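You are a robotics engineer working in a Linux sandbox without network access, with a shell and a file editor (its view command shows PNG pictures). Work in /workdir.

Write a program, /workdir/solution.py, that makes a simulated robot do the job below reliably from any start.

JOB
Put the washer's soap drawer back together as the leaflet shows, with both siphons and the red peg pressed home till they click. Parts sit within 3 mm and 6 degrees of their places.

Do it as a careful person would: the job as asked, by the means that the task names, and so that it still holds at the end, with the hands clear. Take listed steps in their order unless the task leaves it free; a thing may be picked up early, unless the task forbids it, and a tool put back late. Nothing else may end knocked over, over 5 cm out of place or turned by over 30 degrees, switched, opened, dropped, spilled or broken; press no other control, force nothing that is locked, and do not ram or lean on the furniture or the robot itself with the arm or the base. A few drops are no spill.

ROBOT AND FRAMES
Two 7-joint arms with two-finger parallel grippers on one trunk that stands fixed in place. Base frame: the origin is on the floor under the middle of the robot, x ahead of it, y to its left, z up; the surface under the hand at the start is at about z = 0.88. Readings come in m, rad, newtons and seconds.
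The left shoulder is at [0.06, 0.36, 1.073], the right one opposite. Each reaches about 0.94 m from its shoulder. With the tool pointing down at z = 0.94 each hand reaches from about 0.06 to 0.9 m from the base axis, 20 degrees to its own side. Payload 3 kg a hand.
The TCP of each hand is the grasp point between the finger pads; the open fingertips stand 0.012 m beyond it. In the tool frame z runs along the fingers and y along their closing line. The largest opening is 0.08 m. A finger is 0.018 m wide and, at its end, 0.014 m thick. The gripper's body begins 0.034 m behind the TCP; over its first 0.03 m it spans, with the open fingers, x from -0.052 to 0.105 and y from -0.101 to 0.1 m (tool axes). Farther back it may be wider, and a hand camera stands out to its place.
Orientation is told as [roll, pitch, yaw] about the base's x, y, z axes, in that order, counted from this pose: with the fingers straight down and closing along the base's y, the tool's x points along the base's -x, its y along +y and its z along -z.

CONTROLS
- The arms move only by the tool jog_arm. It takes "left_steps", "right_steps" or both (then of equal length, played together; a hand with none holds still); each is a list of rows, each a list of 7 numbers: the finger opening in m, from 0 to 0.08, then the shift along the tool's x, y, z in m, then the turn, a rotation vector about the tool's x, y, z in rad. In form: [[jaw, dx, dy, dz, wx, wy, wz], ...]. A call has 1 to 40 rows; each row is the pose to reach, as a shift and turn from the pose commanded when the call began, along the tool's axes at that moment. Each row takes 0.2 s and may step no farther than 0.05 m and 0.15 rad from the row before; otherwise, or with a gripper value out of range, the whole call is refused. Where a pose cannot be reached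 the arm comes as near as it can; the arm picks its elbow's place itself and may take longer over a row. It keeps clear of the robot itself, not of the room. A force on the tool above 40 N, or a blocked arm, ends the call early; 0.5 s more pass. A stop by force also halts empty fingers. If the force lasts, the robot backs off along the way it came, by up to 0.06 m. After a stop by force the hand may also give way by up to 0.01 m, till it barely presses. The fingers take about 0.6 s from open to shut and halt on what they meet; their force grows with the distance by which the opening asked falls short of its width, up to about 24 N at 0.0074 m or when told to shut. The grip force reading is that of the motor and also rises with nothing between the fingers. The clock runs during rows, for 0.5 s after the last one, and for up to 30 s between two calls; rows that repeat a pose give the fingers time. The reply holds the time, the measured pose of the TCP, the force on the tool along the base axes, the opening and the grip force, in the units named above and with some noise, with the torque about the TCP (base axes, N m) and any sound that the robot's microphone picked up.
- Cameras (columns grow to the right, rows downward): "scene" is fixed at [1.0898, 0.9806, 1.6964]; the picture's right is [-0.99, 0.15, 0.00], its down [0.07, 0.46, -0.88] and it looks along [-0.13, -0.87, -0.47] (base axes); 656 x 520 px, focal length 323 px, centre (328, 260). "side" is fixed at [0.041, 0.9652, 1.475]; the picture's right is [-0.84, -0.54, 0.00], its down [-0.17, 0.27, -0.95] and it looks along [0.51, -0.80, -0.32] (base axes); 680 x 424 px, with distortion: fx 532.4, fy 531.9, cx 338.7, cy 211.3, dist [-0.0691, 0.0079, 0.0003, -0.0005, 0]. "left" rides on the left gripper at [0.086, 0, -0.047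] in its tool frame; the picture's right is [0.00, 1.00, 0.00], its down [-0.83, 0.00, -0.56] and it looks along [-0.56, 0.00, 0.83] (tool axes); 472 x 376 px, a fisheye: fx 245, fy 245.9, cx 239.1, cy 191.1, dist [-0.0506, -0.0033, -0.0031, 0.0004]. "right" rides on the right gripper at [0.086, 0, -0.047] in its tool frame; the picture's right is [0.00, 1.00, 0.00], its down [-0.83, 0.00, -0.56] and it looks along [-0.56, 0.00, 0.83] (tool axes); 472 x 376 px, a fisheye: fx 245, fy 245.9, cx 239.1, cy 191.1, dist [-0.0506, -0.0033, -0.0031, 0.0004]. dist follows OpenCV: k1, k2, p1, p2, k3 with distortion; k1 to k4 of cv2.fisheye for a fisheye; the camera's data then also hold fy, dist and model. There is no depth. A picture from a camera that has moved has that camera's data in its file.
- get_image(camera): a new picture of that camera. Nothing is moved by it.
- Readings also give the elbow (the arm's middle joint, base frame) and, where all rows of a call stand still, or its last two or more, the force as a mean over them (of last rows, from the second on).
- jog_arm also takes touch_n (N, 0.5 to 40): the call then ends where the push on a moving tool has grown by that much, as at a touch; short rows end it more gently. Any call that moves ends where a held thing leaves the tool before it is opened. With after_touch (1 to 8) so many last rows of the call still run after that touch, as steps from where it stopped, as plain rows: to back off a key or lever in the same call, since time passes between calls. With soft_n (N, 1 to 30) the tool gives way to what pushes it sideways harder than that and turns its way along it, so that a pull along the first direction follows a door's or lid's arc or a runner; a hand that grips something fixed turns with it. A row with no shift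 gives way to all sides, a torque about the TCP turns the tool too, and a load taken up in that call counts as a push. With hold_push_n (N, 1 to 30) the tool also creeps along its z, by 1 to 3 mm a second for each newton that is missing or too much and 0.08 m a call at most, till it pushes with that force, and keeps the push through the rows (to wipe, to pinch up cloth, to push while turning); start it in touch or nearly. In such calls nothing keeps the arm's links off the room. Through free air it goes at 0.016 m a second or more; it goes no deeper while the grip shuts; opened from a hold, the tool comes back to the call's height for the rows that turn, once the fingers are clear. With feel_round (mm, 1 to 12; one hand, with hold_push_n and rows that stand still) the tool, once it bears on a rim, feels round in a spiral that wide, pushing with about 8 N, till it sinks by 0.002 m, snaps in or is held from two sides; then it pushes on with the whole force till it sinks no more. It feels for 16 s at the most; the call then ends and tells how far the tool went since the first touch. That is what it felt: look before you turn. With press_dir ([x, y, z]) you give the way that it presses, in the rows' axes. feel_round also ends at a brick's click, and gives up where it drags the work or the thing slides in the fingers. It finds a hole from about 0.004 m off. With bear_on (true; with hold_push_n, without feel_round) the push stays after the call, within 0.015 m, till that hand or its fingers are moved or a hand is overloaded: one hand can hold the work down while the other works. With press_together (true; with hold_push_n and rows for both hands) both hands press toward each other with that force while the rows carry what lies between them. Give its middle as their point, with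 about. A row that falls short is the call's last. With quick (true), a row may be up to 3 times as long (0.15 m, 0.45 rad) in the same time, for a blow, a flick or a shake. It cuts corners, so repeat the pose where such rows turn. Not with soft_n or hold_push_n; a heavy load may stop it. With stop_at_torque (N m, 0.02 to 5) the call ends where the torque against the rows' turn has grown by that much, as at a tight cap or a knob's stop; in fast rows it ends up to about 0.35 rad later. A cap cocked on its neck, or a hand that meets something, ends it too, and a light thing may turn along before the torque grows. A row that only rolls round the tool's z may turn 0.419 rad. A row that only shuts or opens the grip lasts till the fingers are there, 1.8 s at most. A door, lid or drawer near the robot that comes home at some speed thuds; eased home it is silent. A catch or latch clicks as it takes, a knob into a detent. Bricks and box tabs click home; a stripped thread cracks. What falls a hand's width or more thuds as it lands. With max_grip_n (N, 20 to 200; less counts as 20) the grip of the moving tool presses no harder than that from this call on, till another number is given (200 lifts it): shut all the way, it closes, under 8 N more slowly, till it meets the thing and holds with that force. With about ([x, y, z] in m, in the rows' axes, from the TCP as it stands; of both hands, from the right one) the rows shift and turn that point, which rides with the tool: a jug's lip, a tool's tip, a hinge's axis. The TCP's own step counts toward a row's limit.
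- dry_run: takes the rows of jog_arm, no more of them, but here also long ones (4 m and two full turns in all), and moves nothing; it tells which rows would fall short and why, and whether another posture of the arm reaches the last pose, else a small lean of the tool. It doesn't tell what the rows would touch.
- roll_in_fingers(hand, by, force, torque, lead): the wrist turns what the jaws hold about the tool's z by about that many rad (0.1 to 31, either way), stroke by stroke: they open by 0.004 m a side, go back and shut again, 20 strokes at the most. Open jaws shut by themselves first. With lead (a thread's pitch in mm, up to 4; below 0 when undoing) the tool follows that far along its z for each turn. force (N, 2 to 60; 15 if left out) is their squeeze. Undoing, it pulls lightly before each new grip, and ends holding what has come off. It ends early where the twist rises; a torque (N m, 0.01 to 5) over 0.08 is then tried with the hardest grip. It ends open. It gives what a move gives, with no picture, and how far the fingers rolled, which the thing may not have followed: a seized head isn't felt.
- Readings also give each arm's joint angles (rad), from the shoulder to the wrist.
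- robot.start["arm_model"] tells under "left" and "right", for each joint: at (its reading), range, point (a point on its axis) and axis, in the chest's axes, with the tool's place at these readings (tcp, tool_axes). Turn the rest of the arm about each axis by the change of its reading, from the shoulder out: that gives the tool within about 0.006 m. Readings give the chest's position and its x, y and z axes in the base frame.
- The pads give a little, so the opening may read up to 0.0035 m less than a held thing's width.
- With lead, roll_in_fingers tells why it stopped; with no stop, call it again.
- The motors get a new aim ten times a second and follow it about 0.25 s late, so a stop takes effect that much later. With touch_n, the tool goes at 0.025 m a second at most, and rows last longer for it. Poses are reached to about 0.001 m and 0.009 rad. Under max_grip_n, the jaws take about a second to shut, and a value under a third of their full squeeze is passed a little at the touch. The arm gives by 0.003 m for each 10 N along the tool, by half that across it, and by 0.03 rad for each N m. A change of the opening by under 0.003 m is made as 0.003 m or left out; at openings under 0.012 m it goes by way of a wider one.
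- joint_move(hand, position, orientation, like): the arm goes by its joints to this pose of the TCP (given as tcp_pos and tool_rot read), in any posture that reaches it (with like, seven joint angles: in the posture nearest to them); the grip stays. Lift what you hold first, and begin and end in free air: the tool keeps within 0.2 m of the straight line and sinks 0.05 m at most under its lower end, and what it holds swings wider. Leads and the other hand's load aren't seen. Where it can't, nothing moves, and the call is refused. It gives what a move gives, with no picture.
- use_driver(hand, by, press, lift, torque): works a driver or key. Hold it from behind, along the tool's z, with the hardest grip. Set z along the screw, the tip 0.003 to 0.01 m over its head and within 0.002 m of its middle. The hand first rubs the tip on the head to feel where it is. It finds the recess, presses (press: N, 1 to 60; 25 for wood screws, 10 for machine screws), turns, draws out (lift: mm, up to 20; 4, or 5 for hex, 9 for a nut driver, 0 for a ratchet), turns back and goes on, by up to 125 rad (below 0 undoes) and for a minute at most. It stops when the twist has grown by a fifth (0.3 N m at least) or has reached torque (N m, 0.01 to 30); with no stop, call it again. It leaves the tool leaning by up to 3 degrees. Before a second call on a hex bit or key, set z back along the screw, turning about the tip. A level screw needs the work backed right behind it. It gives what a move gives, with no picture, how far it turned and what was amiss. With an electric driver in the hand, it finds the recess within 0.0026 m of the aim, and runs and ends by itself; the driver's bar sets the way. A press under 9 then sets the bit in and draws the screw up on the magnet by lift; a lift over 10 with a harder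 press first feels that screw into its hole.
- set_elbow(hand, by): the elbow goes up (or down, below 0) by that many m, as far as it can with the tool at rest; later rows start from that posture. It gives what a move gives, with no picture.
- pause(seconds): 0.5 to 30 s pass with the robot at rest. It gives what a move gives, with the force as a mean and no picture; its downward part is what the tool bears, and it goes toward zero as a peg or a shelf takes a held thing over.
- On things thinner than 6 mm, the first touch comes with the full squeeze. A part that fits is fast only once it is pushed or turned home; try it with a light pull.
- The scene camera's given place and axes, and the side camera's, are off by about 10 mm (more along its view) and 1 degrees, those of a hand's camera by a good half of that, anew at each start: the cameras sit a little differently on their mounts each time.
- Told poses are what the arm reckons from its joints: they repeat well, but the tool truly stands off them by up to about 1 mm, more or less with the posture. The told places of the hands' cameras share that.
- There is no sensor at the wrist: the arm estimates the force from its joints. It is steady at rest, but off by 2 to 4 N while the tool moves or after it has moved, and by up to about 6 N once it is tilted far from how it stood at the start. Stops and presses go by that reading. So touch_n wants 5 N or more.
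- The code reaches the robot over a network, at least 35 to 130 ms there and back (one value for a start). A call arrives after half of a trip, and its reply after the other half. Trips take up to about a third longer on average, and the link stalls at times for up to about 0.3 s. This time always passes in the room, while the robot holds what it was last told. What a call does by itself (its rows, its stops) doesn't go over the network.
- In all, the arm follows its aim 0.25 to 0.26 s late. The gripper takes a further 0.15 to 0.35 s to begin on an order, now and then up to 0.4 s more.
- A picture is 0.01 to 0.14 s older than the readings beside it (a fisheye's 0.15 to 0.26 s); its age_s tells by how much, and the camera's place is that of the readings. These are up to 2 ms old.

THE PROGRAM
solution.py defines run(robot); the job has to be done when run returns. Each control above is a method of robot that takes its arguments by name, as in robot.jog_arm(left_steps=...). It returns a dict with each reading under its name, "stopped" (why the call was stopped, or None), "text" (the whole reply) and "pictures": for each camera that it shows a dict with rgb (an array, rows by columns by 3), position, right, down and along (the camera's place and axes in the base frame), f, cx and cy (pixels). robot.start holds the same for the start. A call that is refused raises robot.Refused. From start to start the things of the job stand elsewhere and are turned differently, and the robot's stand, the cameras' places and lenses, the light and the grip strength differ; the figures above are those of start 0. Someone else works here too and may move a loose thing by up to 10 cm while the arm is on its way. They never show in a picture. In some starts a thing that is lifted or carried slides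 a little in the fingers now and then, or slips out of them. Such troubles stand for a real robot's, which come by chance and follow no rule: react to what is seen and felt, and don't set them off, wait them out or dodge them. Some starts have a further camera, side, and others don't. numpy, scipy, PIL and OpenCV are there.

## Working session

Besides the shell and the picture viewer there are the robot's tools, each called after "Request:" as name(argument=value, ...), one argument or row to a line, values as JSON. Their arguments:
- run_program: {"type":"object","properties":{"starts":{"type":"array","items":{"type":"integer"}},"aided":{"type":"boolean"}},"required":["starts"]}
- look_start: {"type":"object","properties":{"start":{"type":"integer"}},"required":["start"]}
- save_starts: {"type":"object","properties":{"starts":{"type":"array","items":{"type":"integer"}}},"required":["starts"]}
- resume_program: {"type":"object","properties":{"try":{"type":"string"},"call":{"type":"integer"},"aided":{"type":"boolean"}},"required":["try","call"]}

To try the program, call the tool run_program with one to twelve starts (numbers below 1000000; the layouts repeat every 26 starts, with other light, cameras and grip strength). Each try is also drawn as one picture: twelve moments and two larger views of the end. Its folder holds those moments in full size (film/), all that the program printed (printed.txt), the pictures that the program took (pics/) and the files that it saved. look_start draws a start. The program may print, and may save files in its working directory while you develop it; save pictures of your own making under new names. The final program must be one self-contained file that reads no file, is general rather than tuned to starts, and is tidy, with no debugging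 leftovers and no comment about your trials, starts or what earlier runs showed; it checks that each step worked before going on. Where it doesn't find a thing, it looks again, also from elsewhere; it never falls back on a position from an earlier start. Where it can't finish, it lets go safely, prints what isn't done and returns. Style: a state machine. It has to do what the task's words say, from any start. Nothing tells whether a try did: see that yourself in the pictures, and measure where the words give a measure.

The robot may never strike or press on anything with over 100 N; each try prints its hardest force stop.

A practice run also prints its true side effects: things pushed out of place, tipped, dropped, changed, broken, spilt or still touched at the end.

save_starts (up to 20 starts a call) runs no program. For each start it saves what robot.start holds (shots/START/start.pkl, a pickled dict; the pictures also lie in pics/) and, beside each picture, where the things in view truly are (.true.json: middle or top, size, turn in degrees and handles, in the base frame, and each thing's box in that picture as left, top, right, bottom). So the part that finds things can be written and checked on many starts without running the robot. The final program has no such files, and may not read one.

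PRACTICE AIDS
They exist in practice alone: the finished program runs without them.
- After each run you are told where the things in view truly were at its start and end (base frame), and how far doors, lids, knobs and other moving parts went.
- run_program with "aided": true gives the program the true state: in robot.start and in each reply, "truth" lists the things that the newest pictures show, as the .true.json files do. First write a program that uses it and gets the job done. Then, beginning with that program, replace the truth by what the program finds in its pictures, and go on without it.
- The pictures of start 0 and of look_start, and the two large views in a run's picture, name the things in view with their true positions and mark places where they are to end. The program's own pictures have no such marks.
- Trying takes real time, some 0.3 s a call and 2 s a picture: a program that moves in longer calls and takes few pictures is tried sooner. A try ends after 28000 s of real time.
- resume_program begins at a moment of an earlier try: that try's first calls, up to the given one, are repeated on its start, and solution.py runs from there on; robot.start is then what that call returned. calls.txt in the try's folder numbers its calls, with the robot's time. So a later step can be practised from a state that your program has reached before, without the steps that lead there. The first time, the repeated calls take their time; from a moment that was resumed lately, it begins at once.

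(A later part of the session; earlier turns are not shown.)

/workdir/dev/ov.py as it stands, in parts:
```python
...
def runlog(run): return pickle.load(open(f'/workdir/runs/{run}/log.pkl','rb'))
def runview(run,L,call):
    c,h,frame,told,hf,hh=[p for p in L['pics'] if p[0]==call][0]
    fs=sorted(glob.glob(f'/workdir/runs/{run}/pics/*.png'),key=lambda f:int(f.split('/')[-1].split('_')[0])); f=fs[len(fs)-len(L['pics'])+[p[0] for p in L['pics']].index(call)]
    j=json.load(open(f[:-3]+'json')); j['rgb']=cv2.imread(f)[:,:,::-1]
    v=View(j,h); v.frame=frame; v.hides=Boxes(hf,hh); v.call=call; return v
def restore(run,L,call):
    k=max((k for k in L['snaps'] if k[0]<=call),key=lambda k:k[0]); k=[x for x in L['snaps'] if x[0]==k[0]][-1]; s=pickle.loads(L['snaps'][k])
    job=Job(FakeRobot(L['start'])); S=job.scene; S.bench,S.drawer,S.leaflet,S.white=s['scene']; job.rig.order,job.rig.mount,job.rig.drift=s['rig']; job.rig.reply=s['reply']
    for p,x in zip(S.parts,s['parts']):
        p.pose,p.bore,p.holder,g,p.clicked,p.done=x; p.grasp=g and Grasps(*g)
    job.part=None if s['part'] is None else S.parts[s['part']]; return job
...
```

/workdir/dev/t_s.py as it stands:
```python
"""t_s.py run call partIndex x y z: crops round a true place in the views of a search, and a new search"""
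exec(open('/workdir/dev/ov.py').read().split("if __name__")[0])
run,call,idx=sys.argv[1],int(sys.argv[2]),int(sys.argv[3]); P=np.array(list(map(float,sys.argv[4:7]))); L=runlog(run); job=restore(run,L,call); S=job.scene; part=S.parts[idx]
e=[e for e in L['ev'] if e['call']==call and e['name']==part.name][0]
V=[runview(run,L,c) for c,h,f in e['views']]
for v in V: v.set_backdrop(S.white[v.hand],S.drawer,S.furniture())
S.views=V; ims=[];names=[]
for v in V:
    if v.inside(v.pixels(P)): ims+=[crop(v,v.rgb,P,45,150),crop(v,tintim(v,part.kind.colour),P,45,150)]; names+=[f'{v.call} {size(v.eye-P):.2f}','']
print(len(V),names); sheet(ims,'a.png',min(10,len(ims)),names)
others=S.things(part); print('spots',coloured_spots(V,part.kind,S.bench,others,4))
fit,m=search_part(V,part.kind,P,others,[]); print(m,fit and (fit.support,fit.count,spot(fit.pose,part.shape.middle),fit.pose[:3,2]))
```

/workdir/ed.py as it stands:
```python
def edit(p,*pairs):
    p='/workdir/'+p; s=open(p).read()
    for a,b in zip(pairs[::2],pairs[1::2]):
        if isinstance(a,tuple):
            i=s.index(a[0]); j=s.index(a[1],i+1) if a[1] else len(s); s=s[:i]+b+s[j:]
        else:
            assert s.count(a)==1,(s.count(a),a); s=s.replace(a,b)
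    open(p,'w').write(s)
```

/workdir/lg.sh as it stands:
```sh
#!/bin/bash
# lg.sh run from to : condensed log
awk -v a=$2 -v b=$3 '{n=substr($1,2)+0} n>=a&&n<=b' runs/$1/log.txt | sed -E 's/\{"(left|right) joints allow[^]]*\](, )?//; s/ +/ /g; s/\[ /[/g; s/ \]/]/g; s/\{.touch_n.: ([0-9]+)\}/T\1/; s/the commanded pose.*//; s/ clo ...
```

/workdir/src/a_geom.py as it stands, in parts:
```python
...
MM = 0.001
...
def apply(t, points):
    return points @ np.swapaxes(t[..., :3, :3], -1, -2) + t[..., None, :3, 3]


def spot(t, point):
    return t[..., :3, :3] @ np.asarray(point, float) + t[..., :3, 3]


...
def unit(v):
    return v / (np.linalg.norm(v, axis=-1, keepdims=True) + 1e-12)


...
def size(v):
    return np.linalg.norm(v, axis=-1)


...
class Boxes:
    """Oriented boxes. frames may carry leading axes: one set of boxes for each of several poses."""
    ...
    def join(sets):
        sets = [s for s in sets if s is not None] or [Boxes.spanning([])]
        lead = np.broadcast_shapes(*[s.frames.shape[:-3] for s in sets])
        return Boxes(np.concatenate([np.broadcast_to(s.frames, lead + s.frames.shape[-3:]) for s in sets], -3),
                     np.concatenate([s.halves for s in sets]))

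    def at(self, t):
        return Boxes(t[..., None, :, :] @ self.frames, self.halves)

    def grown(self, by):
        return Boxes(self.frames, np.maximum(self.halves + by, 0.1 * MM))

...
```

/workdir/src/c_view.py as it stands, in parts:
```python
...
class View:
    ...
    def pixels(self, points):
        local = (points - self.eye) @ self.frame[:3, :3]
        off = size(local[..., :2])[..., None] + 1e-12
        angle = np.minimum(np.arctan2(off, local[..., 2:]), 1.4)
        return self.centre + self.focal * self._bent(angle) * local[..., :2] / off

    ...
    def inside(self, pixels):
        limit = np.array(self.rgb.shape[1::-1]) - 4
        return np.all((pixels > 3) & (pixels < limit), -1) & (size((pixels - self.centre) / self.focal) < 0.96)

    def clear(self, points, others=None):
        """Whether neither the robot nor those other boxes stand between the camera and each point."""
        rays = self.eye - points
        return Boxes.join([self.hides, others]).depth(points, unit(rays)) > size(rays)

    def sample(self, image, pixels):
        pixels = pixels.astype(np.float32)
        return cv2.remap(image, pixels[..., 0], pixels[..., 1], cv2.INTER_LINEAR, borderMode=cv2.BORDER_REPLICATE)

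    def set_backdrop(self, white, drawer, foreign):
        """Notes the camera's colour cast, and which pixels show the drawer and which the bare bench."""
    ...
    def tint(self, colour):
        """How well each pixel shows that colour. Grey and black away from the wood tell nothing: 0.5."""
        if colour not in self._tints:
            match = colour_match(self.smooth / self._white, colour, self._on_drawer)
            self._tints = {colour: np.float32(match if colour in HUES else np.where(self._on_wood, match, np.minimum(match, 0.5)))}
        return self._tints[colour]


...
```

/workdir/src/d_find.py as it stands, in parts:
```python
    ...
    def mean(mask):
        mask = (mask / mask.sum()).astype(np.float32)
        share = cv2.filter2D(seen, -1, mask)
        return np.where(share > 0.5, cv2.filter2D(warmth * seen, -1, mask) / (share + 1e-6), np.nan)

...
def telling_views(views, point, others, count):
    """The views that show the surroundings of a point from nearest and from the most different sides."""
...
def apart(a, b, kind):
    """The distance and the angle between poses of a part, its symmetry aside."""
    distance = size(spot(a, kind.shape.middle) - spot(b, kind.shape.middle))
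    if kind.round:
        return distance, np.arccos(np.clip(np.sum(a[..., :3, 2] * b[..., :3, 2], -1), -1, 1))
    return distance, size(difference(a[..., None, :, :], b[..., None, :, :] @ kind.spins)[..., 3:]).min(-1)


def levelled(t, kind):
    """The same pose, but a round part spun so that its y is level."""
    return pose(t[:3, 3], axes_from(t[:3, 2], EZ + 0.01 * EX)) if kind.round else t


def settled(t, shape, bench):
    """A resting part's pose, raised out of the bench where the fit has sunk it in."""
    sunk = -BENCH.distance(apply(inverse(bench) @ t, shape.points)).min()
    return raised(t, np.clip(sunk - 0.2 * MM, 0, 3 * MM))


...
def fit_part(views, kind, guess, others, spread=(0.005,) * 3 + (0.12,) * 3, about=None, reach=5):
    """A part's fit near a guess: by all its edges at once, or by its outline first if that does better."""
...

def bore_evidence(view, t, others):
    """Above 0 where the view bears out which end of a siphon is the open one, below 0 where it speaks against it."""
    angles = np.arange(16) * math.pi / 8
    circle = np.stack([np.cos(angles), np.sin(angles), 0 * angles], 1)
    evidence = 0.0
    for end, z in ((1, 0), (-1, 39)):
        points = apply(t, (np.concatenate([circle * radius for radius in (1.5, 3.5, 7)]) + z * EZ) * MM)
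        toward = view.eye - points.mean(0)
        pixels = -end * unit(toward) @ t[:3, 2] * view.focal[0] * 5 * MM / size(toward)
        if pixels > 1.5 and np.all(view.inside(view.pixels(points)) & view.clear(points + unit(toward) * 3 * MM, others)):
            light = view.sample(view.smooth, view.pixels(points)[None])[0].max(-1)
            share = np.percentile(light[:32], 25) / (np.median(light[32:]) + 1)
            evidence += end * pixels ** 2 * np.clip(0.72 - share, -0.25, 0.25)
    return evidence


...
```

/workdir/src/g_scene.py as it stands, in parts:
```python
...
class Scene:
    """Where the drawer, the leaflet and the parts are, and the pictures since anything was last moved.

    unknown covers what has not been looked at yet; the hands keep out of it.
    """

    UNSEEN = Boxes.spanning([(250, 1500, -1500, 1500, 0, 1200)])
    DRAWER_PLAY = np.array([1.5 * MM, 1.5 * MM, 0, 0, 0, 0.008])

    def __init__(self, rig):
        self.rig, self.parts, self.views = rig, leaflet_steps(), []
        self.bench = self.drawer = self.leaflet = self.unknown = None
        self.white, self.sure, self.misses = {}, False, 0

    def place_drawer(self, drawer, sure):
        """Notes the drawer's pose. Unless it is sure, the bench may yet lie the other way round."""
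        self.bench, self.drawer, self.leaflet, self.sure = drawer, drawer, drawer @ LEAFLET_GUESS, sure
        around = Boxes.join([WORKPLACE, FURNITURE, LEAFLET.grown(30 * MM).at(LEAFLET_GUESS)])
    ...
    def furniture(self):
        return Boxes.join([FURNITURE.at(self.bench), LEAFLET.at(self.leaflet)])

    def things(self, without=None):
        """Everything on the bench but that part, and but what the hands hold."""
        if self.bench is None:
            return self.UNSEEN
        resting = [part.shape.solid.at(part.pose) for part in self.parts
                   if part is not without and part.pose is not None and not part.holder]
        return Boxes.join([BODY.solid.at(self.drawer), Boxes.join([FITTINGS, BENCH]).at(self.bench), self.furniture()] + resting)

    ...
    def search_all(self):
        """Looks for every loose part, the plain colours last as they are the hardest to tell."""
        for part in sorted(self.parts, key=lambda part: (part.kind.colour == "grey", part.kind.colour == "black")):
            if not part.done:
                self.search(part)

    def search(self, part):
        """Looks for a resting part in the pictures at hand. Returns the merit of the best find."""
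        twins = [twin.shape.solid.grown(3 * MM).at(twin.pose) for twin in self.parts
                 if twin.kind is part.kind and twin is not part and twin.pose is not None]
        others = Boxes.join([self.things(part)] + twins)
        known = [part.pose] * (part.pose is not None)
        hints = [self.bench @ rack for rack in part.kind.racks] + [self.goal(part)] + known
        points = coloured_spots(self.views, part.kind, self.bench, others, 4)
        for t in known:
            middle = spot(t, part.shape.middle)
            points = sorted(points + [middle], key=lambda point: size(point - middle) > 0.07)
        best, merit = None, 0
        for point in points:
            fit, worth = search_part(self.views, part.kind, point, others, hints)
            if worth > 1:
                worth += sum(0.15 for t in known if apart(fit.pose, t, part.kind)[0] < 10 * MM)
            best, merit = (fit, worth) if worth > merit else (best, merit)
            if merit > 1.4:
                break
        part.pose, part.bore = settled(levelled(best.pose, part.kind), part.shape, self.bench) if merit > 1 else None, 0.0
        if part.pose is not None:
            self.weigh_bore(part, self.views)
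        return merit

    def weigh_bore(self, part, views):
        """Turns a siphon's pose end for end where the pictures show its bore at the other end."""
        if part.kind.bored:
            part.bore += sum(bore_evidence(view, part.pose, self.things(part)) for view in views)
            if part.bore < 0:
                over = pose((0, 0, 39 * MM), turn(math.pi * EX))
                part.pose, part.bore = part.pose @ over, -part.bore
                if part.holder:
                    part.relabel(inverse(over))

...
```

View /workdir/v/a.png

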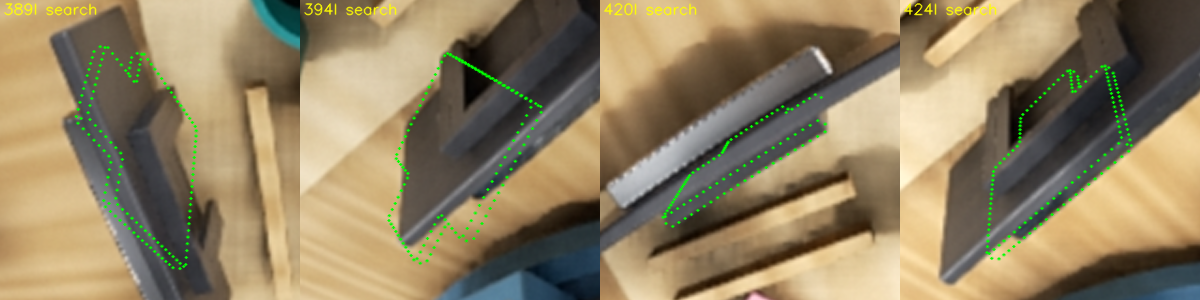

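```bash
cd /workdir && sed -i 's/^S.views=V; /S.views=V\nfor p in S.parts:\n    ee=[x for x in L["ev"] if x["call"]<=call and x["name"]==p.name and x["kind"]=="search"]\n    if ee and p is not part and p.kind is not part.kind and not p.done: p.pose=ee[-1]["pose"]\n/' dev/t_s.py && python dev/t_s.py 022_start99 131 2 0.795 -0.2 0.915; sed -n 1,95p src/c_view.py
```

```text
29 ['6 0.66', '', '10 0.51', '', '15 0.37', '', '19 0.37', '', '22 0.33', '', '26 0.30', '', '29 0.36', '', '35 0.28', '', '38 0.32', '', '49 0.24', '', '53 0.27', '', '56 0.19', '', '59 0.26', '', '77 0.36', '', '90 0.34', '', '94 0.32', '', '101 0.29', '', '105 0.22', '', '117 0.33', '']
spots [array([0.67, 0.29, 0.94]), array([ 0.79, -0.2 ,  0.93]), array([0.72, 0.3 , 0.93]), array([ 0.79, -0.26,  0.93])]
0.31604371342010773 (np.float64(0.415929203539823), 339, array([ 0.8 , -0.19,  0.9 ]), array([ 0.12, -0.19,  0.98]))

# ---------------------------------------------------------------------------
# Pictures, and fitting shapes to their edges
# ---------------------------------------------------------------------------

def within(value, low, high, soft):
    return np.clip(np.minimum(value - low, high - value) / soft + 0.5, 0, 1)


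# Hue from and to (degrees) in the light, the same in the shade, where the wood tinges things, and the least saturation.
HUES = {"pink": ((305, 354), (331, 357), 0.2), "red": ((-5, 15), (-5, 15), 0.48), "yellow": ((41, 66), (39, 66), 0.5),
        "green": ((72, 152), (68, 148), 0.28), "teal": ((160, 201), (150, 201), 0.28), "blue": ((206, 238), (206, 242), 0.28),
        "purple": ((250, 290), (250, 328), 0.25)}


def colour_match(rgb, colour, on_drawer):
    """How well each pixel shows the colour, from 0 to 1. In front of the drawer, grey has to be darker to count."""
    hue, saturation, value = np.moveaxis(cv2.cvtColor(rgb / np.float32(255), cv2.COLOR_RGB2HSV), -1, 0)
    if colour in HUES:
        lit, shaded, least = HUES[colour]
        shade = np.clip((0.6 - value) / 0.2, 0, 1)
        low, high = [a + (b - a) * shade for a, b in zip(lit, shaded)]
        least = least * np.clip((1.15 - value) / 0.4, 0.5, 1)
        return within((hue - low + 90) % 360 - 90, 0, high - low, 4) * within(saturation, least, 2, 0.1) * (value > 0.02)
    warmth = (rgb[..., 0] - rgb[..., 2]) / (rgb.max(-1) + 1)
    plain = within(saturation + 0.3 * value, -1, 0.41, 0.08)
    if colour == "grey":
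        return plain * within(value, 0.13, np.where(on_drawer, 0.3, 0.72), 0.06) * within(warmth, -0.15, 1, 0.06)
    dark = within(value, -1, np.where(on_drawer, 0.22, 0.32), 0.06) * within(saturation * value, -1, 0.08, 0.02)
    return np.maximum(dark, plain * within(value, 0, 0.6, 0.1) * within(warmth, -0.25, 0.1, 0.06) * ~on_drawer)


class View:
    """A picture of a hand's camera.

    frame is the camera's pose, hides is what may stand in its way, support is how well it bears out the drawer's pose.
    """

    def __init__(self, picture, hand):
        self.hand = hand
        self.rgb = np.asarray(picture["rgb"])
        self.smooth = cv2.GaussianBlur(self.rgb.astype(np.float32), (0, 0), 0.6)
        self.focal = np.array([picture["f"], picture.get("fy", picture["f"])])
        self.centre = np.array([picture["cx"], picture["cy"]])
        self.bend = np.array(picture.get("dist", np.zeros(4)), float)[:4]
        u, _, vt = np.linalg.svd(np.array([picture["right"], picture["down"], picture["along"]], float).T)
        self.told = pose(picture["position"], u @ vt)
        self.frame = self.told
        self.hides, self.support = Boxes.join([]), np.nan
        self._white, self._on_drawer, self._on_wood, self._tints = None, None, None, {}

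    @property
    def eye(self):
        return self.frame[:3, 3]

    def _bent(self, angle):
        square = angle * angle
        return angle * (1 + square * np.polyval(self.bend[::-1], square))

    def pixels(self, points):
        local = (points - self.eye) @ self.frame[:3, :3]
        off = size(local[..., :2])[..., None] + 1e-12
        angle = np.minimum(np.arctan2(off, local[..., 2:]), 1.4)
        return self.centre + self.focal * self._bent(angle) * local[..., :2] / off

    def rays(self, pixels):
        flat = (pixels - self.centre) / self.focal
        off = size(flat)[..., None] + 1e-12
        angle = off.copy()
        for _ in range(8):
            angle += off - self._bent(angle)
        return np.concatenate([np.sin(angle) * flat / off, np.cos(angle)], -1) @ self.frame[:3, :3].T

    def inside(self, pixels):
        limit = np.array(self.rgb.shape[1::-1]) - 4
        return np.all((pixels > 3) & (pixels < limit), -1) & (size((pixels - self.centre) / self.focal) < 0.96)

    def clear(self, points, others=None):
        """Whether neither the robot nor those other boxes stand between the camera and each point."""
        rays = self.eye - points
        return Boxes.join([self.hides, others]).depth(points, unit(rays)) > size(rays)

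    def sample(self, image, pixels):
        pixels = pixels.astype(np.float32)
        return cv2.remap(image, pixels[..., 0], pixels[..., 1], cv2.INTER_LINEAR, borderMode=cv2.BORDER_REPLICATE)

    def set_backdrop(self, white, drawer, foreign):
        """Notes the camera's colour cast, and which pixels show the drawer and which the bare bench."""
        rows, columns = self.rgb.shape[:2]
        pixels = np.mgrid[1.5:rows:4, 1.5:columns:4][::-1].transpose(1, 2, 0)
        rays = self.rays(pixels).reshape(-1, 3)
        on_drawer = np.isfinite(BODY.solid.grown(2 * MM).at(drawer).depth(self.eye, rays))
        on_wood = (np.isfinite(TABLE.at(drawer).depth(self.eye, rays)) & self.inside(pixels).ravel()
                   & np.isinf(Boxes.join([self.hides, foreign]).depth(self.eye, rays)))
        self._on_drawer, self._on_wood = [cv2.resize(np.uint8(mask).reshape(pixels.shape[:2]), (columns, rows)) > 0
```

View /workdir/v/a.png

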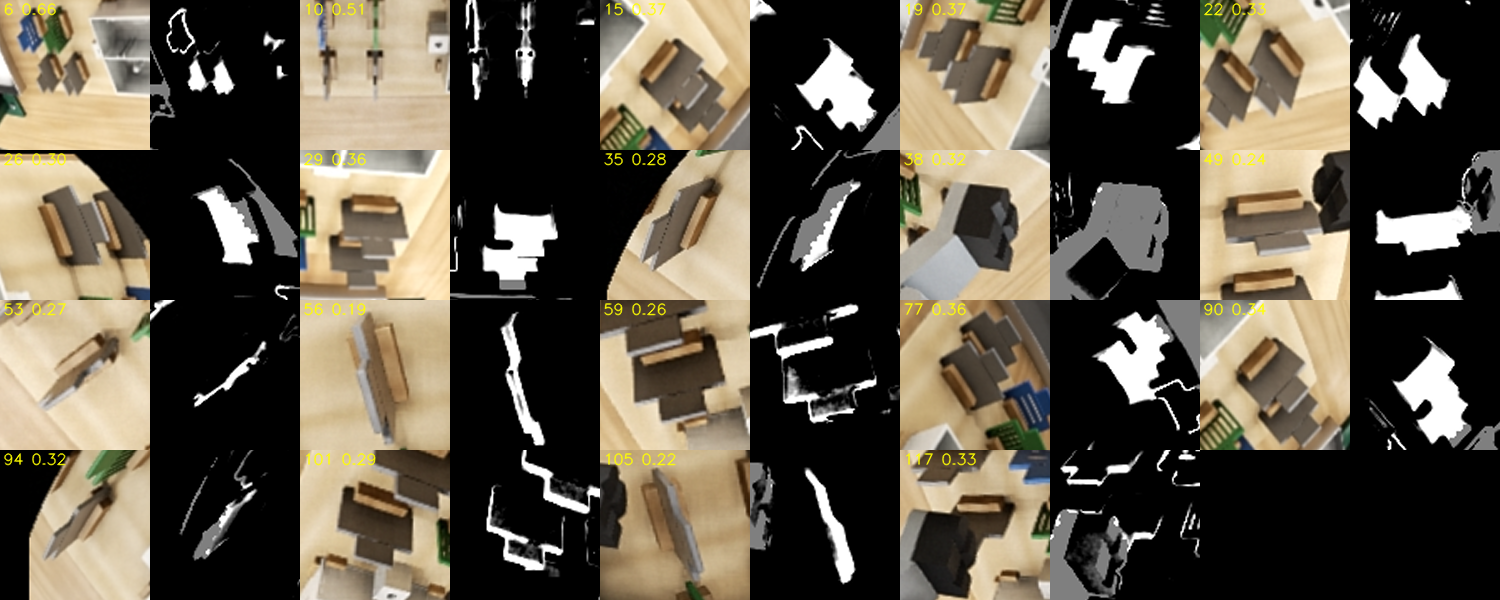

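```bash
cd /workdir && sed -n 95,112p src/c_view.py; cat > dev/t_grey.py <<'E'
"""colour of the dividers' faces in their racks, against the wood and shadows beside them"""
exec(open('/workdir/dev/ov.py').read().split("if __name__")[0])
np.set_printoptions(precision=2,suppress=True)
out={}
for d in sorted(glob.glob('/workdir/runs/01[89]_*')+glob.glob('/workdir/runs/02[02]_*')):
    run=d.split('/')[-1]
    if not os.path.exists(d+'/log.pkl'): continue
    L=runlog(run); ks=[k for k in sorted(L['snaps']) if k[1]=='choose']
    if not ks: continue
    call=ks[0][0]; job=restore(run,L,call); S=job.scene
    kind=S.parts[2].kind; P=[S.bench@kind.racks[k] for k in (0,1)]
    others=Boxes.join([S.things(),*[kind.shape.solid.at(p) for p in P]])
    for p in L['pics']:
        if p[0]>min(call,80): break
        v=runview(run,L,p[0]); v.set_backdrop(S.white[v.hand],S.drawer,S.furniture())
        for t in P:
            s=np.sign((v.eye-t[:3,3])@t[:3,0]); g=np.array([(s*2.6,y,z) for y in (-20,-10,0,10,20) for z in (22,29,36)])*MM; pts=apply(t,g)
            if abs(unit(v.eye-t[:3,3])@t[:3,0])<0.3 or size(v.eye-t[:3,3])>0.36: continue
            px=v.pixels(pts); ok=v.inside(px)&v.clear(pts+unit(v.eye-pts)*.004,others)
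            if ok.sum()<8: continue
            rgb=np.median(v.sample(v.smooth,px[ok][None])[0],0)/S.white[v.hand]; tint=np.mean(v.sample(v.tint('grey'),px[ok][None])[0])
            wood=np.median(v.smooth[v._on_wood],0)/S.white[v.hand]
            f=lambda c:(1-c.min()/c.max(),c.max()/255)
            out.setdefault((run,v.hand),[]).append((*f(rgb),tint,*f(wood)))
for k,x in out.items():
    x=np.array(x); print(k[0][4:],k[1][0],len(x),'sat',np.percentile(x[:,0],[0,50,100]),'val',np.percentile(x[:,1],[0,50,100]),'tint %.2f'%x[:,2].mean(),'wood',np.median(x[:,3:],0))
E
python dev/t_grey.py | sort -k14 | awk '{print}' | cut -c1-120
```

```text
        self._on_drawer, self._on_wood = [cv2.resize(np.uint8(mask).reshape(pixels.shape[:2]), (columns, rows)) > 0
                                          for mask in (on_drawer, on_wood)]
        self._white, self._tints = np.float32(white), {}

    def tint(self, colour):
        """How well each pixel shows that colour. Grey and black away from the wood tell nothing: 0.5."""
        if colour not in self._tints:
            match = colour_match(self.smooth / self._white, colour, self._on_drawer)
            self._tints = {colour: np.float32(match if colour in HUES else np.where(self._on_wood, match, np.minimum(match, 0.5)))}
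        return self._tints[colour]


class Edges:
    """The points of a shape's edges that a view shows, and where the picture has them."""

    def __init__(self, view, shape, t, reach, others=None, colour=None, creases=True):
        self.view = view
        toward = unit(spot(inverse(t), view.eye) - shape.points)
start80 l 7 sat [0.2  0.24 0.5 ] val [0.17 0.21 0.25] tint 0.80 wood [0.3  0.59]
start14 l 8 sat [0.1  0.19 0.3 ] val [0.22 0.29 0.34] tint 0.98 wood [0.29 0.7 ]
start14 r 3 sat [0.17 0.18 0.2 ] val [0.35 0.36 0.38] tint 1.00 wood [0.26 0.71]
start71 l 7 sat [0.09 0.16 0.24] val [0.2  0.34 0.4 ] tint 1.00 wood [0.27 0.72]
start32 r 2 sat [0.18 0.19 0.2 ] val [0.32 0.33 0.34] tint 1.00 wood [0.29 0.65]
start9 r 2 sat [0.18 0.19 0.2 ] val [0.32 0.32 0.33] tint 1.00 wood [0.29 0.67]
start73 r 4 sat [0.19 0.29 0.4 ] val [0.22 0.32 0.4 ] tint 0.54 wood [0.24 0.81]
start12 l 8 sat [0.21 0.25 0.5 ] val [0.17 0.24 0.3 ] tint 0.77 wood [0.32 0.66]
start99 r 6 sat [0.22 0.24 0.41] val [0.24 0.38 0.42] tint 0.67 wood [0.21 0.79]
start86 r 2 sat [0.17 0.18 0.18] val [0.41 0.43 0.45] tint 1.00 wood [0.22 0.77]
start86 l 8 sat [0.15 0.21 0.42] val [0.24 0.31 0.36] tint 0.85 wood [0.23 0.73]
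start71 r 2 sat [0.14 0.15 0.17] val [0.37 0.38 0.39] tint 1.00 wood [0.25 0.63]
start78 l 8 sat [0.2  0.24 0.54] val [0.17 0.24 0.28] tint 0.82 wood [0.25 0.63]
start57 r 3 sat [0.14 0.14 0.15] val [0.35 0.36 0.37] tint 1.00 wood [0.25 0.66]
start57 l 11 sat [0.07 0.12 0.34] val [0.21 0.33 0.39] tint 0.95 wood [0.25 0.7 ]
start73 l 3 sat [0.18 0.2  0.21] val [0.37 0.4  0.47] tint 1.00 wood [0.25 0.75]
start99 l 2 sat [0.2  0.21 0.21] val [0.39 0.4  0.41] tint 1.00 wood [0.25 0.81]
start33 r 2 sat [0.17 0.18 0.19] val [0.31 0.33 0.34] tint 1.00 wood [0.26 0.6 ]
start38 r 3 sat [0.19 0.2  0.21] val [0.31 0.31 0.33] tint 1.00 wood [0.26 0.61]
start78 r 2 sat [0.2  0.22 0.23] val [0.31 0.33 0.34] tint 0.99 wood [0.26 0.61]
start93 l 7 sat [0.16 0.16 0.43] val [0.16 0.26 0.36] tint 0.80 wood [0.26 0.66]
start62 l 7 sat [0.14 0.2  0.29] val [0.24 0.33 0.37] tint 0.95 wood [0.26 0.72]
start47 l 2 sat [0.13 0.13 0.14] val [0.33 0.39 0.45] tint 1.00 wood [0.26 0.78]
start9 l 8 sat [0.18 0.23 0.45] val [0.15 0.21 0.24] tint 0.81 wood [0.27 0.57]
start65 l 7 sat [0.15 0.17 0.43] val [0.22 0.26 0.29] tint 0.86 wood [0.27 0.65]
start65 r 2 sat [0.15 0.15 0.15] val [0.35 0.37 0.38] tint 1.00 wood [0.27 0.67]
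start35 r 3 sat [0.13 0.14 0.15] val [0.36 0.37 0.38] tint 1.00 wood [0.27 0.68]
start24 l 11 sat [0.05 0.1  0.33] val [0.23 0.33 0.37] tint 0.97 wood [0.27 0.71]
start38 l 6 sat [0.19 0.23 0.44] val [0.21 0.26 0.32] tint 0.79 wood [0.27 0.73]
start62 r 3 sat [0.16 0.17 0.17] val [0.35 0.39 0.42] tint 1.00 wood [0.27 0.74]
start93 r 2 sat [0.14 0.15 0.15] val [0.37 0.39 0.41] tint 1.00 wood [0.27 0.74]
start24 r 3 sat [0.11 0.11 0.15] val [0.3  0.31 0.32] tint 1.00 wood [0.28 0.61]
start34 l 8 sat [0.16 0.19 0.37] val [0.19 0.23 0.27] tint 0.88 wood [0.28 0.64]
start32 l 8 sat [0.18 0.21 0.47] val [0.18 0.24 0.28] tint 0.84 wood [0.28 0.68]
start47 r 5 sat [0.15 0.17 0.36] val [0.26 0.34 0.47] tint 0.79 wood [0.28 0.83]
start90 r 2 sat [0.16 0.16 0.16] val [0.24 0.25 0.26] tint 1.00 wood [0.29 0.51]
start74 l 8 sat [0.17 0.2  0.45] val [0.19 0.23 0.27] tint 0.85 wood [0.29 0.57]
start60 l 8 sat [0.08 0.16 0.44] val [0.16 0.2  0.25] tint 0.83 wood [0.29 0.6 ]
start35 l 6 sat [0.13 0.17 0.44] val [0.18 0.23 0.28] tint 0.81 wood [0.29 0.62]
start11 r 2 sat [0.17 0.17 0.18] val [0.32 0.33 0.35] tint 1.00 wood [0.29 0.63]
start4 l 9 sat [0.12 0.17 0.41] val [0.19 0.25 0.32] tint 0.84 wood [0.29 0.63]
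start90 l 6 sat [0.13 0.14 0.42] val [0.21 0.23 0.26] tint 0.83 wood [0.29 0.63]
start4 r 2 sat [0.15 0.15 0.16] val [0.3  0.32 0.33] tint 1.00 wood [0.29 0.64]
start18 l 8 sat [0.16 0.22 0.51] val [0.19 0.24 0.28] tint 0.85 wood [0.29 0.66]
start11 l 7 sat [0.08 0.17 0.23] val [0.19 0.28 0.35] tint 0.97 wood [0.29 0.77]
start49 r 3 sat [0.12 0.16 0.16] val [0.28 0.3  0.32] tint 0.99 wood [0.3  0.58]
start15 r 3 sat [0.13 0.14 0.15] val [0.29 0.33 0.34] tint 1.00 wood [0.3  0.59]
start20 r 2 sat [0.13 0.15 0.16] val [0.32 0.33 0.35] tint 1.00 wood [0.3  0.65]
start43 r 2 sat [0.15 0.15 0.15] val [0.32 0.33 0.35] tint 1.00 wood [0.3  0.65]
start53 r 2 sat [0.1  0.1  0.11] val [0.34 0.35 0.36] tint 1.00 wood [0.3  0.65]
start60 r 2 sat [0.16 0.16 0.17] val [0.3  0.32 0.33] tint 1.00 wood [0.3  0.66]
start12 r 3 sat [0.18 0.19 0.21] val [0.33 0.33 0.35] tint 1.00 wood [0.3  0.69]
start43 l 8 sat [0.11 0.16 0.34] val [0.28 0.37 0.41] tint 0.92 wood [0.3  0.84]
start34 r 2 sat [0.17 0.18 0.19] val [0.26 0.27 0.28] tint 1.00 wood [0.31 0.59]
start84 l 8 sat [0.19 0.2  0.43] val [0.2  0.23 0.27] tint 0.87 wood [0.31 0.59]
start74 r 2 sat [0.17 0.18 0.18] val [0.29 0.31 0.32] tint 1.00 wood [0.31 0.62]
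start80 r 3 sat [0.2  0.21 0.21] val [0.31 0.32 0.33] tint 1.00 wood [0.31 0.65]
start18 r 2 sat [0.17 0.18 0.18] val [0.32 0.34 0.35] tint 1.00 wood [0.31 0.67]
start53 l 8 sat [0.09 0.12 0.34] val [0.18 0.32 0.38] tint 0.91 wood [0.31 0.7 ]
start84 r 2 sat [0.17 0.18 0.18] val [0.36 0.37 0.39] tint 1.00 wood [0.31 0.78]
start49 l 7 sat [0.1  0.21 0.48] val [0.14 0.17 0.23] tint 0.64 wood [0.32 0.53]
start15 l 7 sat [0.14 0.17 0.37] val [0.15 0.3  0.33] tint 0.91 wood [0.32 0.59]
start33 l 8 sat [0.13 0.16 0.38] val [0.16 0.22 0.32] tint 0.83 wood [0.32 0.59]
start94 r 2 sat [0.19 0.19 0.19] val [0.32 0.32 0.33] tint 1.00 wood [0.33 0.6 ]
start94 l 8 sat [0.16 0.18 0.45] val [0.19 0.28 0.33] tint 0.86 wood [0.33 0.63]
start20 l 9 sat [0.13 0.17 0.31] val [0.14 0.25 0.29] tint 0.93 wood [0.34 0.56]
```

```bash
cd /workdir && cat > dev/t_rack.py <<'E'
"""edge support of a divider at full and empty racks"""
exec(open('/workdir/dev/ov.py').read().split("if __name__")[0])
np.set_printoptions(precision=2,suppress=True)
for d in sorted(glob.glob('/workdir/runs/019_*')+glob.glob('/workdir/runs/02[02]_*')):
    run=d.split('/')[-1]; L=runlog(run); o=[]
    E=[e for e in L['ev'] if e['kind']=='search']
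    for e in [x for x in E if x['name']=='first divider'][:1]+[x for x in E if x['name']=='second divider'][-1:]+[x for x in E if x['name']=='liquid gate'][-1:]:
        k=min(k for k in L['snaps'] if k[0]>=e['call'])[0]; job=restore(run,L,k); S=job.scene; kind=S.parts[2].kind
        V=[runview(run,L,c) for c,h,f in e['views']]
        for v in V: v.set_backdrop(S.white[v.hand],S.drawer,S.furniture())
        for p in S.parts[2:4]: p.pose=None if not p.done else p.pose
        others=S.things(); s=''
        for r in (0,1):
            t=S.bench@kind.racks[r]; W=telling_views(V,spot(t,kind.shape.middle),others,4)
            if len(W)<2: s+=' -'; continue
            f=fit_part(W,kind,t,others,(2*MM,)*3+(0.04,)*3,reach=4); s+=' %.2f/%d'%(f.support,f.count)
        o.append(s)
    print(run,' |'.join(o),flush=True)
E
timeout 550 python dev/t_rack.py
```

```text
019_start32  0.79/434 0.75/404 | 0.11/337 0.84/319 | 0.12/356 0.22/334
019_start33  0.88/488 0.79/504 | 0.19/337 0.80/334 | 0.22/460 0.26/336
019_start34  0.80/426 0.71/404 | 0.16/353 0.72/315 | 0.12/475 0.22/361
019_start35  0.76/409 0.82/408 | 0.17/360 0.78/349 | 0.13/376 0.22/293
019_start38  0.59/447 0.65/447 | 0.80/225 0.07/228 | 0.10/368 0.20/334
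019_start43  0.83/439 0.79/465 | 0.12/378 0.77/367 | 0.15/471 0.17/309
019_start47  0.79/450 0.82/496 | 0.19/485 0.16/436 | 0.20/285 0.24/262
019_start49  0.74/411 0.77/405 | 0.18/378 0.82/305 | 0.29/435 0.21/277
020_start53  0.80/440 0.83/425 | 0.13/334 0.64/320 | 0.11/351 0.22/280
020_start57  0.83/471 0.76/467 | 0.19/354 0.67/357 | 0.17/437 0.12/419
020_start60  0.84/422 0.79/408 | 0.11/334 0.80/266 | 0.14/453 0.17/255
020_start62  0.86/507 0.73/502 | 0.18/347 0.78/312 | 0.25/435 0.20/271
020_start65  0.75/432 0.79/413 | 0.18/379 0.77/297 | 0.08/375 0.12/331
020_start71  0.83/470 0.82/471 | 0.22/376 0.74/363 | 0.21/366 0.23/403
020_start73  0.85/471 0.79/454 | - - | 0.16/294 0.18/249
020_start74  0.71/420 0.76/406 | 0.12/360 0.77/336 | 0.07/300 0.15/304
022_start78  0.80/414 0.85/419 | 0.88/304 0.20/321 | 0.14/378 0.25/350
022_start80  0.68/410 0.75/407 | 0.74/352 0.25/351 | 0.20/515 0.16/272
022_start84  0.76/413 0.76/412 | 0.15/357 0.63/352 | 0.20/411 0.25/358
022_start86  0.75/409 0.77/404 | 0.83/390 0.19/357 | 0.11/348 0.26/289
022_start90  0.66/412 0.72/407 | 0.70/282 0.23/381 | 0.15/481 0.18/315
022_start93  0.78/411 0.84/412 | 0.15/377 0.88/358 | 0.11/316 0.20/168
022_start94  0.79/391 0.84/436 | 0.09/348 0.70/329 | 0.15/339 0.17/466
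022_start99  0.87/425 0.80/410 | 0.79/386 0.19/371 | 0.12/320 0.21/338
```

```bash
cd /workdir && cat > /tmp/e2.py <<'E'
from ed import edit
edit('src/g_scene.py','''        twins = [twin.shape.solid.grown(3 * MM).at(twin.pose) for twin in self.parts
                 if twin.kind is part.kind and twin is not part and twin.pose is not None]
        others = Boxes.join([self.things(part)] + twins)
''','''        others = Boxes.join([self.things(part)] + [
            other.shape.solid.grown(self.LOOK_GREY[other.kind.colour]).at(other.pose) for other in self.parts
            if part.kind.colour == "grey" and other.kind.colour in self.LOOK_GREY and other is not part and other.pose is not None])
''','''        part.pose, part.bore = settled(levelled(best.pose''','''        for rack in self.free_racks(part) if part.kind.colour == "grey" and merit < 1.25 else []:
            fit, worth = outline_at(self.views, part.kind, rack, others)
            best, merit = (fit, worth) if worth > merit else (best, merit)
        part.pose, part.bore = settled(levelled(best.pose''',
'''    def weigh_bore(self, part, views):''','''    def free_racks(self, part):
        """The racks in which nothing can be standing but a part of this kind."""
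        rivals = [other for other in self.parts if other is not part and other.kind.racks]
        return [t for t in self.bench @ np.array(part.kind.racks) if all(
            other.kind is part.kind if other.pose is None else apart(t, other.pose, part.kind)[0] > 15 * MM for other in rivals)]

    def weigh_bore(self, part, views):''',
'''    DRAWER_PLAY = np.array([1.5 * MM, 1.5 * MM, 0, 0, 0, 0.008])
''','''    DRAWER_PLAY = np.array([1.5 * MM, 1.5 * MM, 0, 0, 0, 0.008])
    LOOK_GREY = {"grey": 3 * MM, "black": 8 * MM}
''')
edit('src/d_find.py','''def bore_evidence(''','''def outline_at(views, kind, t, others):
    """Like search_part, but close to one pose and by the edges alone, for a colour that the light has changed."""
    views = telling_views(views, spot(t, kind.shape.middle), others, 4)
    if len(views) < 2:
        return None, 0
    fit = fit_part(views, kind, t, others, (2 * MM,) * 3 + (0.04,) * 3, reach=4)
    return fit, (fit.support + 0.55) * (fit.count > 100)


def bore_evidence(''')
E
python /tmp/e2.py; cat > dev/t_srch.py <<'E'
"""t_srch.py run:call ...: the whole search again, in the views of that search"""
exec(open('/workdir/dev/ov.py').read().split("if __name__")[0])
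for a in sys.argv[1:]:
    run,call=a.split(':'); call=int(call); L=runlog(run); job=restore(run,L,call-1); S=job.scene
    e=[e for e in L['ev'] if e['call']==call and e['kind']=='search'][0]
    S.views=[runview(run,L,c) for c,h,f in e['views']]
    if not S.white: S.white=restore(run,L,call+80).scene.white
    for v in S.views: v.set_backdrop(S.white[v.hand],S.drawer,S.furniture())
    f=S.search; S.search=lambda p:print(a,p.name,'%.2f'%f(p),None if p.pose is None else spot(p.pose,p.shape.middle).round(3).tolist())
    S.search_all()
E
python dev/t_srch.py 022_start99:73 022_start99:131 | grep -E "divider|front"; ./at.sh 022_start84 "SETBACK" 1 22 60 "look|joint_move None|pause"
```

```text
022_start99:73 drawer front 1.52 [0.682, 0.3, 0.923]
022_start99:73 first divider 1.41 [0.794, -0.2, 0.914]
022_start99:73 second divider 1.35 [0.794, -0.26, 0.915]
022_start99:131 drawer front 0.98 None
022_start99:131 first divider 1.12 [0.725, 0.307, 0.924]
022_start99:131 second divider 1.13 [0.664, 0.293, 0.932]
[241] jog r 1 [80 0 0 0] {'max_grip_n': 26} F [1.1 -0.2 -0.6] w79.7 g0 z410.7 
[251] search bleach siphon merit 1.73 bore 15 err [-2.2 1.2 0] tilt 91/90 t0
[251] STATE pick bleach siphon
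[251] pick_plans 566 r c4.6 lean46 w19 at[6.4 0 32.4] t4
[252] jog r 1 [35 0 0 0] {'max_grip_n': 26} F [1 -0.5 1] w35.0 g0 z103.5 
[256] confirm True [-1.1 -0.4 -0.9] [-0.2 1.6 -1.5] bore 15 err [-1.8 0.3 -0.5] tilt 90/90
[257] jog r 8 [35 0.5 1.1 38.6] T8 F [1.2 0.4 0.6] w35.0 g0 z17.6 
[259] confirm True [1.1 0.5 0.8] [0.5 -2.2 -0.6] bore 15 err [-2.2 1.1 -0.1] tilt 92/90
[260] jog r 3 [35 -0.9 -1.6 3.3] T8 F [1.8 -0.2 0.3] w35.0 g0 z14.9 
[261] jog r 8 [35 -0.2 0.1 15.8] T8 F [1.7 -0.5 0.7] w35.0 g0 z7.0 TOUCH@8; 
[261] SETBACK the fingers met something on the way in
[261] STATE recover bleach siphon
[262] jog r 15 [35 43.6 -1.7 -41.2] T15 F [1.7 -1.2 -1.3] w35.0 g0 z66.3 
[262] STATE choose bleach siphon
[262] STATE inspect bleach siphon
[263] jog r 1 [80 0 0 0] {'max_grip_n': 26} F [1.9 -1 -1.3] w80.0 g0 z66.2 
[274] search bleach siphon merit 1.79 bore 14 err [-1.8 0.3 -0.3] tilt 90/90 t0
[274] STATE pick bleach siphon
[274] pick_plans 565 l c4.6 lean45 w19 at[6.4 0 32.4] t4
[276] jog l 1 [35 0 0 0] {'max_grip_n': 26} F [0.4 -0.2 -0.1] w34.5 g0 z410.9 
[282] confirm True [-0.2 -0.2 0.3] [-0.4 0.4 -0.3] bore 14 err [-2 0.5 -0.3] tilt 89/90
[283] jog l 8 [35 0.3 -1.3 38.4] T8 F [-0.1 -1.2 -1.8] w34.5 g0 z17.7 
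[285] confirm True [2.1 -0.2 1.4] [0.5 -4.1 2.7] bore 14 err [-3.1 1.1 0.4] tilt 93/90
[286] jog l 6 [35 -1.8 -1.4 2.8] T8 F [0.2 -0.1 0.2] w34.5 g0 z15.3 
[287] jog l 9 [35 -0.6 0 16.2] T8 F [-0.2 -0.2 -0.7] w34.5 g0 z7.4 TOUCH@8; 
[287] SETBACK the fingers met something on the way in
[287] STATE recover bleach siphon
[288] jog l 15 [35 44.9 2.7 -39.7] T15 F [0.6 -1.7 -2] w34.5 g0 z67.3 
[288] STATE choose bleach siphon
[288] STATE inspect bleach siphon
[298] search bleach siphon merit 2.00 bore 12 err [-1.9 0.9 -0.4] tilt 89/90 t0
[298] STATE pick bleach siphon
[298] pick_plans 535 r c4.9 lean1 w19 at[9 0 7] t5
[299] jog r 1 [35 0 0 0] {'max_grip_n': 26} F [0.8 -0.3 0.1] w35.4 g0 z70.6 
[304] confirm True [0.3 -0.1 0.2] [0.1 -0.3 -2] bore 18 err [-2.1 1 -0.1] tilt 90/90
[305] jog r 8 [35 -1.3 1.1 38.5] T8 F [-0.6 -0.4 1.6] w35.4 g0 z24.5 
[307] confirm True [2.9 -0.2 -2.1] [0.2 -0.6 0.3] bore 34 err [-0.8 -0.7 2.5] tilt 90/90
[308] jog r 2 [35 1.8 0.4 -1.3] T8 F [-0.4 0.2 0.8] w35.4 g0 z26.2 
[309] jog r 9 [35 0.5 -1 16.2] T8 F [0.9 0.1 2.1] w35.4 g0 z10.1 
[310] jog r 1 [0 0 0 0] {'max_grip_n': 26} F [0.7 0.1 2] w17.9 g23 z10.2 
[312] jog r 6 [0 0 -0.3 -16] T20 F [0.9 -0.9 -0.5] w17.9 g24 z26.4 
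[313] jog r 6 [0 0.2 -1 -44] F [0.1 -0.2 -1.8] w17.9 g24 z69.9 
[313] STATE hold bleach siphon
[315] hold merit 1.54 1 shift [-0.4 1.3 0] [0 0.9 0.2] bore 57 err [-0.7 -1.2 1.2] tilt 91/90
[315] place_plans 0 t0
[315] go 0 None t0
[315] STATE hand_over bleach siphon
[316] jog l 1 [31 0 0 0] {'max_grip_n': 26} F [0.2 0.4 -0.6] w30.6 g0 z411.1 
```

```bash
cd /workdir && cat > /tmp/e3.py <<'E'
from ed import edit
edit('src/g_scene.py','if other is not part and other.kind.racks]','if other is not part and np.array_equal(other.kind.racks, part.kind.racks)]')
E
python /tmp/e3.py; ./lg.sh 022_start84 252 309 "joint_move None|pause|STATE|jog" | cut -c1-120; python dev/t_s.py 022_start99 131 9 0.683 0.301 0.921 | tail -2
```

```text
[256] look r n244 s0.68 drift [0.8 0.3 -0.6] dr [0.3 1 0]
[256] confirm True [-1.1 -0.4 -0.9] [-0.2 1.6 -1.5] bore 15 err [-1.8 0.3 -0.5] tilt 90/90
[259] look r n137 s0.86 drift [0.3 1.5 -2.5] dr [0.3 1 0]
[259] confirm True [1.1 0.5 0.8] [0.5 -2.2 -0.6] bore 15 err [-2.2 1.1 -0.1] tilt 92/90
[261] SETBACK the fingers met something on the way in
[269] look r n38 s0.92 drift [0 0 0] dr [0.3 1 0]
[274] look r n244 s0.75 drift [0.2 0.4 0.3] dr [0.3 1 0]
[274] search bleach siphon merit 1.79 bore 14 err [-1.8 0.3 -0.3] tilt 90/90 t0
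[274] pick_plans 565 l c4.6 lean45 w19 at[6.4 0 32.4] t4
[282] look l n179 s0.69 drift [-0.1 1.8 -2] dr [0.3 1 0]
[282] confirm True [-0.2 -0.2 0.3] [-0.4 0.4 -0.3] bore 14 err [-2 0.5 -0.3] tilt 89/90
[285] look l n93 s0.86 drift [-0.6 2.1 -3.3] dr [0.3 1 0]
[285] confirm True [2.1 -0.2 1.4] [0.5 -4.1 2.7] bore 14 err [-3.1 1.1 0.4] tilt 93/90
[287] SETBACK the fingers met something on the way in
[294] look r n337 s0.65 drift [0.2 -1 -0.6] dr [0.2 0.6 -0]
[298] look r n323 s0.80 drift [0.6 -0.3 0.6] dr [0.2 0.8 0]
[298] search bleach siphon merit 2.00 bore 12 err [-1.9 0.9 -0.4] tilt 89/90 t0
[298] pick_plans 535 r c4.9 lean1 w19 at[9 0 7] t5
[304] look r n218 s0.70 drift [0.5 -0.1 -1.5] dr [0.2 0.8 0]
[304] confirm True [0.3 -0.1 0.2] [0.1 -0.3 -2] bore 18 err [-2.1 1 -0.1] tilt 90/90
[307] look r n64 s0.77 drift [0.5 -0.1 -1.5] dr [0.2 0.8 0]
[307] confirm True [2.9 -0.2 -2.1] [0.2 -0.6 0.3] bore 34 err [-0.8 -0.7 2.5] tilt 90/90
spots [array([0.66, 0.3 , 0.92]), array([ 0.8, -0.1,  0.9])]
0.772832427276678 (np.float64(0.4940923737916219), 931, array([0.68, 0.3 , 0.92]), array([-0.02, -0.06,  1.  ]))
```

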